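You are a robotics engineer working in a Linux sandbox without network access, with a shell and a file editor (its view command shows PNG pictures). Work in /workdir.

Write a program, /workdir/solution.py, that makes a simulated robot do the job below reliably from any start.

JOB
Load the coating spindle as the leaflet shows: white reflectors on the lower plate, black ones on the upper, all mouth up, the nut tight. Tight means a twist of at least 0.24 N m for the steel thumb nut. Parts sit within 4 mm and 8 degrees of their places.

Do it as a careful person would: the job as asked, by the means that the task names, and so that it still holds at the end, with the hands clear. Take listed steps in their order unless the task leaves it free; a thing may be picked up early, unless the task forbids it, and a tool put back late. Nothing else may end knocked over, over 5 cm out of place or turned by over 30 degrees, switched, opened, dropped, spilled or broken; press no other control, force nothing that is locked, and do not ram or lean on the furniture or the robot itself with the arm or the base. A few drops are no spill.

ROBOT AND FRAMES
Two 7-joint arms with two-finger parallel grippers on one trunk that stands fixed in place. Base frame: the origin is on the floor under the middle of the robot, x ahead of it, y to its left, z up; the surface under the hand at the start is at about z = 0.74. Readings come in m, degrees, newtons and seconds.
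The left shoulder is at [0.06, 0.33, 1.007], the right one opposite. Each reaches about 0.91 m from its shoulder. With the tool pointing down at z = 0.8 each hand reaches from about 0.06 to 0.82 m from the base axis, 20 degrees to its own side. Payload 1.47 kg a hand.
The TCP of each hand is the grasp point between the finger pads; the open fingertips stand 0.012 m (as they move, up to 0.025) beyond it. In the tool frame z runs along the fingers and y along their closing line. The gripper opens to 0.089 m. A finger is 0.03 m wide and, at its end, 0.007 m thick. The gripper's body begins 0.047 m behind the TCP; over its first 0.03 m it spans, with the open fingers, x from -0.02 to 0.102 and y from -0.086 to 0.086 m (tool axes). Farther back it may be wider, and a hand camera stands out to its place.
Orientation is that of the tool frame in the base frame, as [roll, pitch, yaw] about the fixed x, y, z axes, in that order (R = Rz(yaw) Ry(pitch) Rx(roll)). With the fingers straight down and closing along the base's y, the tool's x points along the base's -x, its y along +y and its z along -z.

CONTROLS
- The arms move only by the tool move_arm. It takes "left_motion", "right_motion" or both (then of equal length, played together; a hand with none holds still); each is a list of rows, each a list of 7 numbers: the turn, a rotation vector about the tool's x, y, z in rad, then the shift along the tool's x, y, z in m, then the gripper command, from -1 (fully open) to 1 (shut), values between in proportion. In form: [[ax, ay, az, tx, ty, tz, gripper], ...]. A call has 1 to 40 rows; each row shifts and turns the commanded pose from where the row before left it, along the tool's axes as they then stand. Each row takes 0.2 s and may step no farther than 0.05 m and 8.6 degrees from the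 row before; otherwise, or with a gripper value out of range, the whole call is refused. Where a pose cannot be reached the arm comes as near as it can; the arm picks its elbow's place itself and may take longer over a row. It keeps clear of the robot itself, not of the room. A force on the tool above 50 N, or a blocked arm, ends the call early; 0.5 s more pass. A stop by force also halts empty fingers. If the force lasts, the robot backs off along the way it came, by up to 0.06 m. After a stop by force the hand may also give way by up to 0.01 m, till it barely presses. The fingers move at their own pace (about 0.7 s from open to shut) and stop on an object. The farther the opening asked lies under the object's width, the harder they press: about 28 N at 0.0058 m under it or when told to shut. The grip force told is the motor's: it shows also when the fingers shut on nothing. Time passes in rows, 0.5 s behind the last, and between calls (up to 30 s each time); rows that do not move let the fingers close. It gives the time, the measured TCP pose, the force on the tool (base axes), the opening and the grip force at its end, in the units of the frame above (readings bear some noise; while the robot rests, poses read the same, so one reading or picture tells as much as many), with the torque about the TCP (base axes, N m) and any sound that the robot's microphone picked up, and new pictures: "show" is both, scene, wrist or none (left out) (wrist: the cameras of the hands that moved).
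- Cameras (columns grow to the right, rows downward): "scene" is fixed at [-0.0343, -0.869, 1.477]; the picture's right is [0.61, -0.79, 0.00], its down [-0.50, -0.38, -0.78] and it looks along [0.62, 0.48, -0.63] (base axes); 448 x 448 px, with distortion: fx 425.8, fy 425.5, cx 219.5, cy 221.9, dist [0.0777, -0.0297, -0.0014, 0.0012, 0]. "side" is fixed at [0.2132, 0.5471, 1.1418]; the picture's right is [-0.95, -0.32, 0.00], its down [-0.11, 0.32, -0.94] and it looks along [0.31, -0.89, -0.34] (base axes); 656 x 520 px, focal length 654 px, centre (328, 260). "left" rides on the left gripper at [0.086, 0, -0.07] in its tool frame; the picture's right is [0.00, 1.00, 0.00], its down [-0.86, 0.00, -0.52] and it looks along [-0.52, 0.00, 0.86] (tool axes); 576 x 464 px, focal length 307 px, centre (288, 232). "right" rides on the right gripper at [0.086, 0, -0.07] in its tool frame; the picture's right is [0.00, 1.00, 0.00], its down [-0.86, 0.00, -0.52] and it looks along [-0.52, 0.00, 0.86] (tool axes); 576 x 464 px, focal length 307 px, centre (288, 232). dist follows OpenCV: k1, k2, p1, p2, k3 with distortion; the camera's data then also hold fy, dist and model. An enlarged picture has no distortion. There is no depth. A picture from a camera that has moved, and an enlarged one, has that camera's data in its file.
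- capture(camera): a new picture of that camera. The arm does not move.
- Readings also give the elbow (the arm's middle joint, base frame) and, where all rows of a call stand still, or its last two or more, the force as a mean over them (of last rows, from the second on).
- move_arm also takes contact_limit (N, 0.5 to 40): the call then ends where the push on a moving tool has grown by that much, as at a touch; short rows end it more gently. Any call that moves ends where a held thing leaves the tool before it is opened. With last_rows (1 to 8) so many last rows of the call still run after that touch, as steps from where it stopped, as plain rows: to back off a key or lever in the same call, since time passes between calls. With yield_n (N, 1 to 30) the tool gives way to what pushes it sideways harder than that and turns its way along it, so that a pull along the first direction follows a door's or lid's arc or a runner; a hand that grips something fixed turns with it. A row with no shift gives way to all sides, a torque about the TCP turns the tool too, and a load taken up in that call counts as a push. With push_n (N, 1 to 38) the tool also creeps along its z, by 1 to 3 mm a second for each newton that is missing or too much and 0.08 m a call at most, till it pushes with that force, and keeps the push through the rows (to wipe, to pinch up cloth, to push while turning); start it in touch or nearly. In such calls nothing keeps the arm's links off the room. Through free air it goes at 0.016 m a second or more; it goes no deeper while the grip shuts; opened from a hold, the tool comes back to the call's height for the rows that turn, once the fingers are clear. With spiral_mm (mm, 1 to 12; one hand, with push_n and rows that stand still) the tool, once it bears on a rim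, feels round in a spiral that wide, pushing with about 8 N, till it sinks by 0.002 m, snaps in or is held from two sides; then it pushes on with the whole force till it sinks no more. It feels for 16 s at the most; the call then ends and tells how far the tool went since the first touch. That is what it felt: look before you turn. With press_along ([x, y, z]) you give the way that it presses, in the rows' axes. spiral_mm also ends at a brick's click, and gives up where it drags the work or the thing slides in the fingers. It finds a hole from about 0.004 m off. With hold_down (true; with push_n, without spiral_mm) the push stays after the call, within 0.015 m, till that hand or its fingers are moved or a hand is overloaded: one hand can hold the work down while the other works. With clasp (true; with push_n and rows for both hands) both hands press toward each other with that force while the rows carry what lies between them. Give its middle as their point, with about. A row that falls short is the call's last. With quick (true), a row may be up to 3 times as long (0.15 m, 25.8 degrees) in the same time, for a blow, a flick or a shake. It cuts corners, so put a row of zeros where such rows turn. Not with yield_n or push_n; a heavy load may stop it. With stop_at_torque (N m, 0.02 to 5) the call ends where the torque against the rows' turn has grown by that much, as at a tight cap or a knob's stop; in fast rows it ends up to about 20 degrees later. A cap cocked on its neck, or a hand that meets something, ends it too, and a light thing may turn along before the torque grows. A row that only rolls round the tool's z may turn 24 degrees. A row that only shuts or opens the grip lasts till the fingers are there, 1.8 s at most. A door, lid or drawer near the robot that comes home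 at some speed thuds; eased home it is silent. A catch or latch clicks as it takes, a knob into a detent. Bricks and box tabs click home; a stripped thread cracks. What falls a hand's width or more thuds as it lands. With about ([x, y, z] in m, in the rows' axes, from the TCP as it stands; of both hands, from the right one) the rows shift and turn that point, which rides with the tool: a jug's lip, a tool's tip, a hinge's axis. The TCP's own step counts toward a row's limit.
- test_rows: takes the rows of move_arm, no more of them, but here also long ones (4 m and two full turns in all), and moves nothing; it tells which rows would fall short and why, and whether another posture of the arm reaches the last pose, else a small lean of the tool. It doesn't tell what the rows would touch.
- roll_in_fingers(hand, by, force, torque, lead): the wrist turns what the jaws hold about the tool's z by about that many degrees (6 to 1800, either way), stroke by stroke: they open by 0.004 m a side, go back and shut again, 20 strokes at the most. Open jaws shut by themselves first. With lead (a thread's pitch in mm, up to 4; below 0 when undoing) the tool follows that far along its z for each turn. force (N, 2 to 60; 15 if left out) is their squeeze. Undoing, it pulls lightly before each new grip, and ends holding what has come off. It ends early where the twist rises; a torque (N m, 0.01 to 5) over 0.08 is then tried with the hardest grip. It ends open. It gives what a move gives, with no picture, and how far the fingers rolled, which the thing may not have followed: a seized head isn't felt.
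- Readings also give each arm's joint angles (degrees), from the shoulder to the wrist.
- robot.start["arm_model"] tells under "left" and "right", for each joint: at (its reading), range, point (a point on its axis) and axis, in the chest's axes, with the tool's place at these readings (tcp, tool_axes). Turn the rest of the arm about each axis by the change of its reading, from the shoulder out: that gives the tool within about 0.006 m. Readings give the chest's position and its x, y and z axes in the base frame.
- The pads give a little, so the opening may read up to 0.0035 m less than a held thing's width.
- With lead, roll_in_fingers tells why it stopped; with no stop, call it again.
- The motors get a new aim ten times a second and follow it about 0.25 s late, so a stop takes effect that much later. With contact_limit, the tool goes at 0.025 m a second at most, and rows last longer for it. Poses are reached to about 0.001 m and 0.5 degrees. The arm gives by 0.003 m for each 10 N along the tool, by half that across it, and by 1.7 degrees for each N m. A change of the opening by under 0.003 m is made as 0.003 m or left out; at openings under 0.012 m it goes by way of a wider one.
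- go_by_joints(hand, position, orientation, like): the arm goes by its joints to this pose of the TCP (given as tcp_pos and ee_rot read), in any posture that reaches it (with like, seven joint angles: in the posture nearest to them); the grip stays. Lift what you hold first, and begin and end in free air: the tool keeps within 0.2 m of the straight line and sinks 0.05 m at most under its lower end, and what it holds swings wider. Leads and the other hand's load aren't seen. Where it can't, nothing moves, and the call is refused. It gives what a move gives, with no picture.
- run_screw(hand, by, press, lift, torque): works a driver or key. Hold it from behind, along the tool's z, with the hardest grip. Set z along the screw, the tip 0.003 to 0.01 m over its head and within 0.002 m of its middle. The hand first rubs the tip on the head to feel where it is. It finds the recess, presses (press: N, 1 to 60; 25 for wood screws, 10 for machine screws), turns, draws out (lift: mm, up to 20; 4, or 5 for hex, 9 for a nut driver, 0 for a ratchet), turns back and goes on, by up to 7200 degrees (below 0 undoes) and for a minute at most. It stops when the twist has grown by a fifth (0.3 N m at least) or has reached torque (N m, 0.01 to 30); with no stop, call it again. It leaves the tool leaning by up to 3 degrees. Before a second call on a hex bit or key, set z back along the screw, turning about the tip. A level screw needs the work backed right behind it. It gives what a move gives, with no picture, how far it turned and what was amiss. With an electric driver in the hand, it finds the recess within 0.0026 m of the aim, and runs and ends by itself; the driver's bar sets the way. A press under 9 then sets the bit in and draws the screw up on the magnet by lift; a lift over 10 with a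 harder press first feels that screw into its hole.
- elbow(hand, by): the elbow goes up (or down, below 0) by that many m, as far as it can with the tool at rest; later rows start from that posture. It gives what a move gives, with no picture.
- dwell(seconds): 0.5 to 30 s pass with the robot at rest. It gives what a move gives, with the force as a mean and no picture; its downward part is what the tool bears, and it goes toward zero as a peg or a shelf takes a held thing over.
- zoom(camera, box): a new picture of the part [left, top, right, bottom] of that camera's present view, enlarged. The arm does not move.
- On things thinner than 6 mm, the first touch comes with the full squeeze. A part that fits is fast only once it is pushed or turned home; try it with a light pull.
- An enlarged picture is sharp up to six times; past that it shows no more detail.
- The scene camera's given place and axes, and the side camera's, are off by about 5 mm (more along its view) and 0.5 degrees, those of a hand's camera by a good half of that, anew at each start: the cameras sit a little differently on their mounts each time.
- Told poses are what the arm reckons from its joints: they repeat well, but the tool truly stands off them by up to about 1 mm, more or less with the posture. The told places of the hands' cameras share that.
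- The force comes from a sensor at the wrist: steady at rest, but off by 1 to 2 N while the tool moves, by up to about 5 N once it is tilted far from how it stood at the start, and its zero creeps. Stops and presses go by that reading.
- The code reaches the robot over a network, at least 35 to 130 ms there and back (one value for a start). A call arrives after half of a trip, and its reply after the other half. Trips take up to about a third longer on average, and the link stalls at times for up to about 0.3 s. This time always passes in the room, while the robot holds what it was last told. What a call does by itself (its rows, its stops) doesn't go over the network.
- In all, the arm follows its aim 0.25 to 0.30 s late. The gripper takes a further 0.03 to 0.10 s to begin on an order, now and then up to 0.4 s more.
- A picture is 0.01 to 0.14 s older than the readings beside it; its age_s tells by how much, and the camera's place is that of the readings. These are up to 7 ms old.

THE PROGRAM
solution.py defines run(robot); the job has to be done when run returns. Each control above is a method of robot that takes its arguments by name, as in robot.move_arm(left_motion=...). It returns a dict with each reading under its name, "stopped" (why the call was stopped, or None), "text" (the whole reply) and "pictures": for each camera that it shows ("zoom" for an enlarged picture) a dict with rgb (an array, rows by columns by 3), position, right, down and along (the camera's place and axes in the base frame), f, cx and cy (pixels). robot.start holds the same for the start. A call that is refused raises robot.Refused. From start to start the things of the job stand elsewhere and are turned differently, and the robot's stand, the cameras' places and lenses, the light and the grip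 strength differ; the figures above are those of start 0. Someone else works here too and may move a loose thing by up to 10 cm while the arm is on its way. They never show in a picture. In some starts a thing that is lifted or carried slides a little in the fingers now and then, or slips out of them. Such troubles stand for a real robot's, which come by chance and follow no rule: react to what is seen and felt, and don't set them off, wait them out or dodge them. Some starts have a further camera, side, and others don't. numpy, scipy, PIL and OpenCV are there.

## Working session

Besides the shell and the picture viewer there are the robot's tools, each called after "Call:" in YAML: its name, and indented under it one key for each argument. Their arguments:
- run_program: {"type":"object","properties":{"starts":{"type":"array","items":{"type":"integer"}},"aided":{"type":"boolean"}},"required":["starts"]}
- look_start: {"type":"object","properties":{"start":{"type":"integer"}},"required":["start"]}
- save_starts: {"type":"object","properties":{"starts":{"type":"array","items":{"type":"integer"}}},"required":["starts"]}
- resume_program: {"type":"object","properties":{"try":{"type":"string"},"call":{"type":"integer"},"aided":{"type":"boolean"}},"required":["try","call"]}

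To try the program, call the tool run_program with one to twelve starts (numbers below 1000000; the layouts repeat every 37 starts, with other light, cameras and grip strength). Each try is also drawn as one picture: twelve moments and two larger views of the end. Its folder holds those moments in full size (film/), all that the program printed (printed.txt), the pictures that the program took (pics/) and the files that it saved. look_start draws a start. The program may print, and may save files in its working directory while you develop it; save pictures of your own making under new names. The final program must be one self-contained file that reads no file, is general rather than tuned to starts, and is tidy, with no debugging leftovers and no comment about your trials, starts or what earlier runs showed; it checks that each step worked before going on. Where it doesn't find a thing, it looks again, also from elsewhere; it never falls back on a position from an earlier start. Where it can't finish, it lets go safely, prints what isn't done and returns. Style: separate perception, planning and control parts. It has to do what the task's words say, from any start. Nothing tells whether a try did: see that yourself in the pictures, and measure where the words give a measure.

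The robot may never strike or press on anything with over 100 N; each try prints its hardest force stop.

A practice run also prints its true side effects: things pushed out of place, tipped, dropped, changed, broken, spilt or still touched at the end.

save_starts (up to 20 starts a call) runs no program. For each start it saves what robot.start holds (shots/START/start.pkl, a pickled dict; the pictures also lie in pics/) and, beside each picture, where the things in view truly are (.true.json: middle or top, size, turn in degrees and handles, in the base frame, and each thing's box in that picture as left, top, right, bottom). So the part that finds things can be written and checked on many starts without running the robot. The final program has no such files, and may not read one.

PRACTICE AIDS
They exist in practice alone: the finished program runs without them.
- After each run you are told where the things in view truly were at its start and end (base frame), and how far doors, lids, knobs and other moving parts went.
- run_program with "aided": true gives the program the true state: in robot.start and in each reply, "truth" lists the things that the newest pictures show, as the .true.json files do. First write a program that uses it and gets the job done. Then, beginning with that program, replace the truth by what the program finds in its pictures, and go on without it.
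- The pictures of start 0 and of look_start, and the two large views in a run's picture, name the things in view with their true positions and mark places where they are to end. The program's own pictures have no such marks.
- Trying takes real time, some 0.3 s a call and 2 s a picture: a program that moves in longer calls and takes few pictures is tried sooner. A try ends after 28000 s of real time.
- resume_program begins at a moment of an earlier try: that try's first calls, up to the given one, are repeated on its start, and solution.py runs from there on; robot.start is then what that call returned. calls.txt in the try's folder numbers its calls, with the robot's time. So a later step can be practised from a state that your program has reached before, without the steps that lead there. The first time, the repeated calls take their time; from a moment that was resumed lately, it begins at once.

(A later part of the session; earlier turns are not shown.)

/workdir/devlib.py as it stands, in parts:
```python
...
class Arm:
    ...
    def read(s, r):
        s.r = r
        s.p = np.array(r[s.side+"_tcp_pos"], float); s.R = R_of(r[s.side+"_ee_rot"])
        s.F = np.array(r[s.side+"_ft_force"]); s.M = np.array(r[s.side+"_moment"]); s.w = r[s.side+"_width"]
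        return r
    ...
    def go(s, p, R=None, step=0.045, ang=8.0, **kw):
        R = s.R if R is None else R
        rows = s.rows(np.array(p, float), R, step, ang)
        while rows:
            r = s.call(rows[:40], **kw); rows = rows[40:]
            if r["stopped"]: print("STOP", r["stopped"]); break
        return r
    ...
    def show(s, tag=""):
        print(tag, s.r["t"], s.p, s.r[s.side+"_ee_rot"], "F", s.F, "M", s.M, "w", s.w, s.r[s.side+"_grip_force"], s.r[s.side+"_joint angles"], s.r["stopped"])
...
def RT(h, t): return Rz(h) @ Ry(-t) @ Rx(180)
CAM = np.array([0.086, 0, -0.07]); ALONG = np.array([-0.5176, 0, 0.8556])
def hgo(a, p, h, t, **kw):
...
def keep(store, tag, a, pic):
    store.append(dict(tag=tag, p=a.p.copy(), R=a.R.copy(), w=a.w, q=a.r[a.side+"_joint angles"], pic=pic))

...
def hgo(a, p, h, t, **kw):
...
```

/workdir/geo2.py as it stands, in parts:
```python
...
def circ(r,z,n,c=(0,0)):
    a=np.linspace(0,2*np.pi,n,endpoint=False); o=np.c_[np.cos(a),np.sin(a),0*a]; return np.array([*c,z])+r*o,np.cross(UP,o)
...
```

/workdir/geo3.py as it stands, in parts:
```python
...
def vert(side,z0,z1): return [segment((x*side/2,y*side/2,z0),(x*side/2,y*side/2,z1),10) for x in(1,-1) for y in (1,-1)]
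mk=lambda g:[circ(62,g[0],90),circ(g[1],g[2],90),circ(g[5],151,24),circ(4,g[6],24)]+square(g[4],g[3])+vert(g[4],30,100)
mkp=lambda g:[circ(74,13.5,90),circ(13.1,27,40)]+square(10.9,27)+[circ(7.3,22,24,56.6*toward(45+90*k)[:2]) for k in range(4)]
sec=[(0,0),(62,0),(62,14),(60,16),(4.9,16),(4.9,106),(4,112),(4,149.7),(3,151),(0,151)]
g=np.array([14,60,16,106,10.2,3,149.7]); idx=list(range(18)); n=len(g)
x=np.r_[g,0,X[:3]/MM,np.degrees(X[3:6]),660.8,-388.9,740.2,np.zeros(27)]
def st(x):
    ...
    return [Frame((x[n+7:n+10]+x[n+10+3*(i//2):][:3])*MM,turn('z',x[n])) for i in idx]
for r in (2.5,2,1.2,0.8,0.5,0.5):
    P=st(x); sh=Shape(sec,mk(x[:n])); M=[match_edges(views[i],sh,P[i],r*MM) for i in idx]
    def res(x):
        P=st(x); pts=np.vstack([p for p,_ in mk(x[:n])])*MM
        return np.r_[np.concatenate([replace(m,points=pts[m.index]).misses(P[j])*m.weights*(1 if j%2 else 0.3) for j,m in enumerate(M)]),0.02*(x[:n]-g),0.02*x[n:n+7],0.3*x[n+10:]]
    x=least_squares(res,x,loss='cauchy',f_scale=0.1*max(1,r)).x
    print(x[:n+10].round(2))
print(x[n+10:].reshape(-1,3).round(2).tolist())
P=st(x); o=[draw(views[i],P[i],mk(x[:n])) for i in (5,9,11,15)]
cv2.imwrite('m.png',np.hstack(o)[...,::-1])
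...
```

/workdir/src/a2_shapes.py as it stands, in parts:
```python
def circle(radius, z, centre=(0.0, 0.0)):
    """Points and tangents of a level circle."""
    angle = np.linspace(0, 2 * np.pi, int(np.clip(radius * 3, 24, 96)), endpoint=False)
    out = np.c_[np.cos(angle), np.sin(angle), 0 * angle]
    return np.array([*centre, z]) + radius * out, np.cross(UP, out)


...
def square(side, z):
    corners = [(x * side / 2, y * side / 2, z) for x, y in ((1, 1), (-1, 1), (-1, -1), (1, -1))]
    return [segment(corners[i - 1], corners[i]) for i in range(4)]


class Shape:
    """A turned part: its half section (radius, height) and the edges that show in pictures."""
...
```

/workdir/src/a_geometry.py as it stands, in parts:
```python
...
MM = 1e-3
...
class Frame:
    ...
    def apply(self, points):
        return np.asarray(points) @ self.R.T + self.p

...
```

View /workdir/m.png

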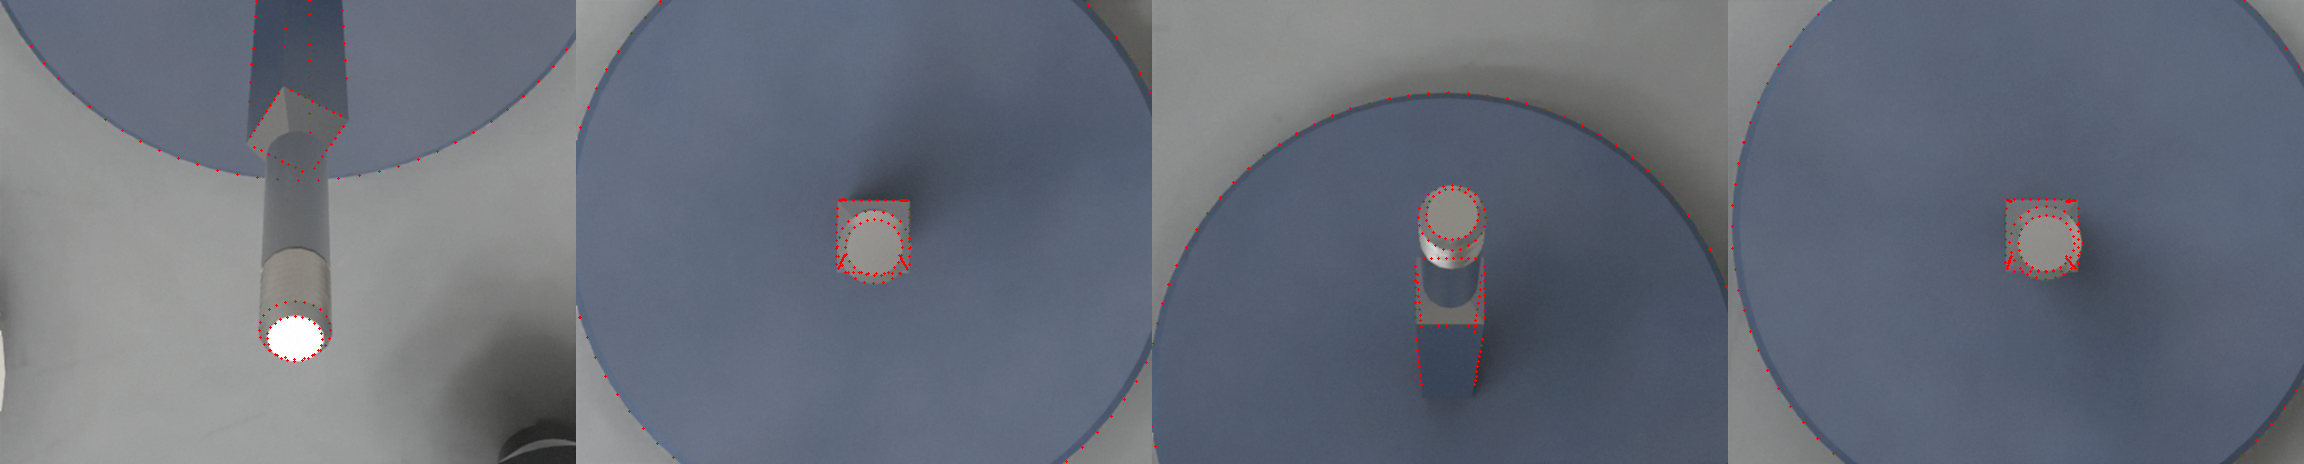

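```bash
cd /workdir; python3 - <<'EOF'
s=open('geo3.py').read()
s=s.replace("+vert(g[4],30,100)","+vert(g[4],30,100)+[circ(62,0.3,60)]").replace("[14,60,16,106,10.2,3,149.7]","[14.5,60.5,16,104,10.2,3,149.7]")
s=s.replace("x=np.r_[g,0,X[:3]/MM,np.degrees(X[3:6]),660.8,-388.9,740.2,np.zeros(27)]","np.set_printoptions(suppress=True,linewidth=200)\nx=np.r_[g,0,-1.6,-2.0,1.2,0.1,-.13,-.3,660.7,-388.6,740.2,np.zeros(27)]")
s=s.replace("0.3*x[n+10:]]","1.0*x[n+10:],3*(x[n+3]-1.2)]").replace("(2.5,2,1.2,0.8,0.5,0.5)","(1.2,1,0.8,0.6,0.5,0.5)").replace("(5,9,11,15)","(5,9,11,17)")
s=s.replace("    print(x[:n+10].round(2))","print(x[:n+10].round(2))")
open('geo3.py','w').write(s)
EOF
python3 geo3.py
```

```text
[  14.3    59.64   18.4   105.54   10.08    3.01  149.6     0.28   -1.58   -1.52    1.2     0.09   -0.12   -0.35  660.87 -389.09  740.74]
[[0.01, 0.05, -0.05], [-0.24, 1.0, -0.9], [0.22, -0.05, 0.11], [0.53, 0.29, 0.52], [0.03, -0.01, -0.0], [-0.54, -0.02, -0.43], [0.02, 0.97, 0.05], [-0.16, -0.06, -1.58], [-0.66, 0.61, -0.03]]
```

View /workdir/m.png

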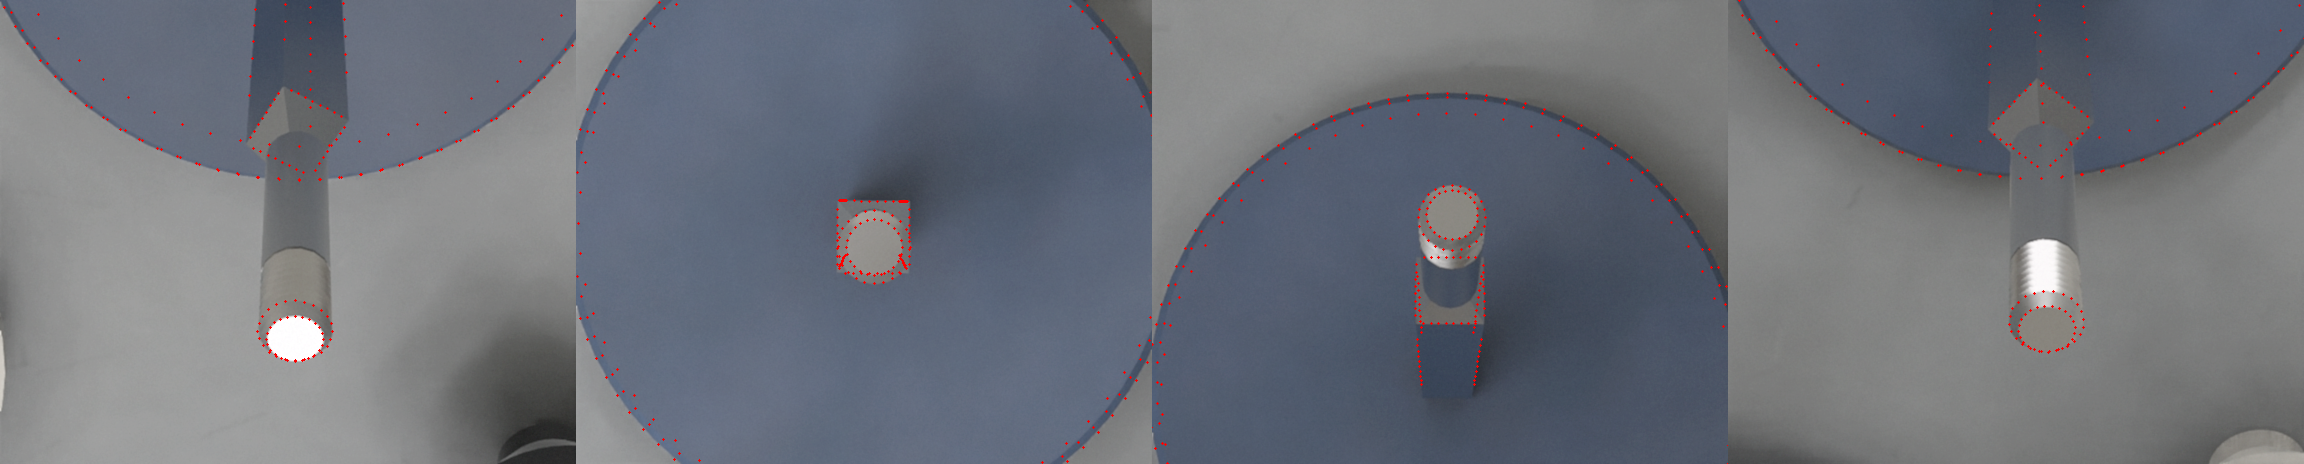

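```bash
cd /workdir
cat > src/a3_parts.py <<'EOF'

PEGS = np.array([(40, 40, 13.5), (-40, 40, 13.5), (-40, -40, 13.5), (40, -40, 13.5)]) * MM
PEG_EDGES = [circle(r, z, peg[:2] / MM) for peg in PEGS for r, z in ((7.3, 22), (8.5, 20.8))]
SPINDLE_SECTION = [(0, 0), (62, 0), (62, 16), (60, 18), (5, 18), (5, 105.5), (4, 112), (4, 149.6), (3, 151), (0, 151)]
SHAFT = Shape(SPINDLE_SECTION, [circle(3, 151), circle(4, 149.6), *square(10.1, 105.5)])
SHAFT_FOOT, SQUARE_TOP, SHAFT_TOP = 18 * MM, 105.5 * MM, 151 * MM
REFLECTOR = Shape([(8.9, 0), (12, 0), (12, 6), (26, 25), (26, 32.6), (25.6, 33), (23.6, 33), (23.6, 26), (8.9, 6.1)],
                  [circle(26, 32.6), circle(23.6, 33), circle(8.9, 6.1), circle(26, 25)])


@dataclass(frozen=True, eq=False)
class Kind:
    """A kind of part; its frame has the origin in the middle of its foot and z up. In millimetres."""
    name: str
    count: int
    shape: Shape
    outline: tuple  # radius and height of the circle by which it is spotted
    columns: tuple  # (x, y, radius, top) of upright cylinders that enclose it
    grip: tuple = ()  # width, height of the middle of the gripped band, lowest height for the fingertips


SPINDLE = Kind("spindle", 1, Shape(SPINDLE_SECTION, [circle(62, 16), circle(60, 18), circle(62, 0)]),
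               (61.5, 16.5), ((0, 0, 62, 18), (0, 0, 7.2, 108), (0, 0, 4, 151)))
PLATE = Kind("tier plate", 2,
             Shape([(0, 0), (13, 0), (13, 10.5), (74, 10.5), (74, 13.5), (13, 13.5), (13, 27), (0, 27)],
                   [circle(74, 13.5), circle(13, 27), *square(10.9, 27), *PEG_EDGES]),
             (74, 13.5), ((0, 0, 74, 13.5), (0, 0, 13, 27), *((*peg[:2] / MM, 8.5, 22) for peg in PEGS)),
             (26, 20, 14.7))
SPACER = Kind("brass spacer", 2,
              Shape([(7.7, 0), (12, 0), (12, 21.4), (11.4, 22), (8.7, 22), (7.7, 21)],
                    [circle(12, 21.4), circle(8.7, 22), circle(7.7, 21), circle(12, 0.5)]),
              (12, 21.4), ((0, 0, 12, 22),), (24, 14, 4))
WHITE = Kind("white reflector", 4, REFLECTOR, (25.8, 32.8), ((0, 0, 26, 33),), (52, 29, 10))
BLACK = Kind("black reflector", 4, REFLECTOR, (25.8, 32.8), ((0, 0, 26, 33),), (52, 29, 10))
SHIELD = Kind("shield disc", 1,
              Shape([(4.4, 0), (45, 0), (45, 1.6), (44.6, 2), (13, 2), (13, 13.4), (12.4, 14), (4.4, 14)],
                    [circle(45, 1.6), circle(12.7, 13.7), circle(4.4, 14)]),
              (45, 1.6), ((0, 0, 45, 2), (0, 0, 13, 14)), (26, 8, 3.2))
RING = Kind("lot ring", 1,
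            Shape([(4.5, 0), (17, 0), (17, 9.5), (16.5, 10), (5.5, 10), (4.5, 9)],
                  [circle(17, 9.5), circle(5.5, 10), circle(4.5, 9), circle(17, 0.5)]),
            (17, 9.5), ((0, 0, 17, 10),), (34, 5, 1.5))
NUT = Kind("thumb nut", 1,
           Shape([(4.15, 0), (10, 0), (10, 4), (15.5, 4), (15.5, 14), (4.15, 14)],
                 [circle(15.4, 13.8), circle(4.15, 14), circle(15.5, 4)]),
           (15.4, 13.8), ((0, 0, 16, 14),), (31.5, 9, 3.5))
KINDS = (SPINDLE, PLATE, SPACER, WHITE, BLACK, SHIELD, RING, NUT)


@dataclass(eq=False)
class Part:
    kind: Kind
    pose: Frame

    def columns(self):
        """(x, y, radius, top) in the base frame."""
        local = np.array(self.kind.columns, float) * MM
        tops = self.pose.apply(local[:, [0, 1, 3]])
        return np.c_[tops[:, :2], local[:, 2], tops[:, 2]]

    def hides(self, points, eye):
        return self.kind.shape.hides(self.pose.local(points), self.pose.local(eye))


FULL_OPENING = 0.0887


def fingertip(opening):
    """How far the fingertips stand beyond the TCP; they swing on links."""
    return (np.sqrt(55 ** 2 - (opening / MM / 2 - 8.9) ** 2) - 30) * MM


def hand_boxes(opening):
    """Boxes (lowest corner, highest corner) that enclose the hand, in the tool frame; fingers first."""
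    half, tip = opening / MM / 2, fingertip(opening) / MM
    knuckle_y, knuckle_z = 56 + 0.7 * half, -38 - 0.66 * half
    finger = [((-15.5, half, tip - 46), (15.5, half + 7, tip)),
              ((-9, half, tip - 50), (9, half + 14, tip - 10)),
              ((-15, min(half, 13), tip - 72), (15, half + 22, tip - 39)),
              ((-9, half, knuckle_z - 22), (9, knuckle_y, knuckle_z + 12))]
    fingers = finger + [((a[0], -b[1], a[2]), (b[0], -a[1], b[2])) for a, b in finger]
    body = [((-24, -50, -62), (24, 50, -47)), ((-29, -52, -90), (29, 52, -62)), ((-38, -50, -200), (38, 50, -90))]
    fittings = [((-57, -18, -122), (-29, 18, -80)), ((71, -17, -97), (103, 17, -59)), ((38, -7, -135), (80, 7, -96))]
    return np.array(fingers + body + fittings) * MM


@dataclass
class Hand:
    """The hand at one moment, with what it holds."""
    pose: Frame
    opening: float
    held: Part = None

    def hides(self, points, eye):
        boxes = hand_boxes(self.opening)[:8]
        start, rays = self.pose.local(eye), self.pose.local(points) - self.pose.local(eye)
        rays = np.where(np.abs(rays) < 1e-9, 1e-9, rays)[:, None]
        low, high = (boxes[:, 0] - 1.5 * MM - start) / rays, (boxes[:, 1] + 1.5 * MM - start) / rays
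        enter, leave = np.minimum(low, high).max(2), np.maximum(low, high).min(2)
        hidden = ((enter < leave) & (enter < 1) & (leave > 0)).any(1)
        return hidden | self.held.hides(points, eye) if self.held else hidden

EOF
cat > body.py <<'EOF'
def run(robot):
    a = Arm(robot, "right"); b = Arm(robot, "left"); S = []
    b.go(b.p+[0,0,0.05]); b.go([0.35,0.5,1.15])
    q7 = a.r["right_joint angles"][6]; a.h, a.t = (-180.0 if q7 > 0 else 180.0), 0.0
    for x, y, h in [(0.47,-0.62,-130),(0.72,-0.62,-25),(0.74,-0.33,0),(0.70,-0.04,25),(0.47,-0.04,110),(0.50,-0.33,80)]:
        R = RT(h,30); cam = np.array([x,y,1.09])
        r = hgo(a, cam - R@CAM, h, 30, show="wrist"); a.show()
        keep(S, "survey", a, r["pictures"]["right"])
    pickle.dump(S, open("S.pkl","wb"))
EOF
cat src/a_geometry.py src/c_kin.py devlib.py body.py > solution.py
```

```text
(no output)
```

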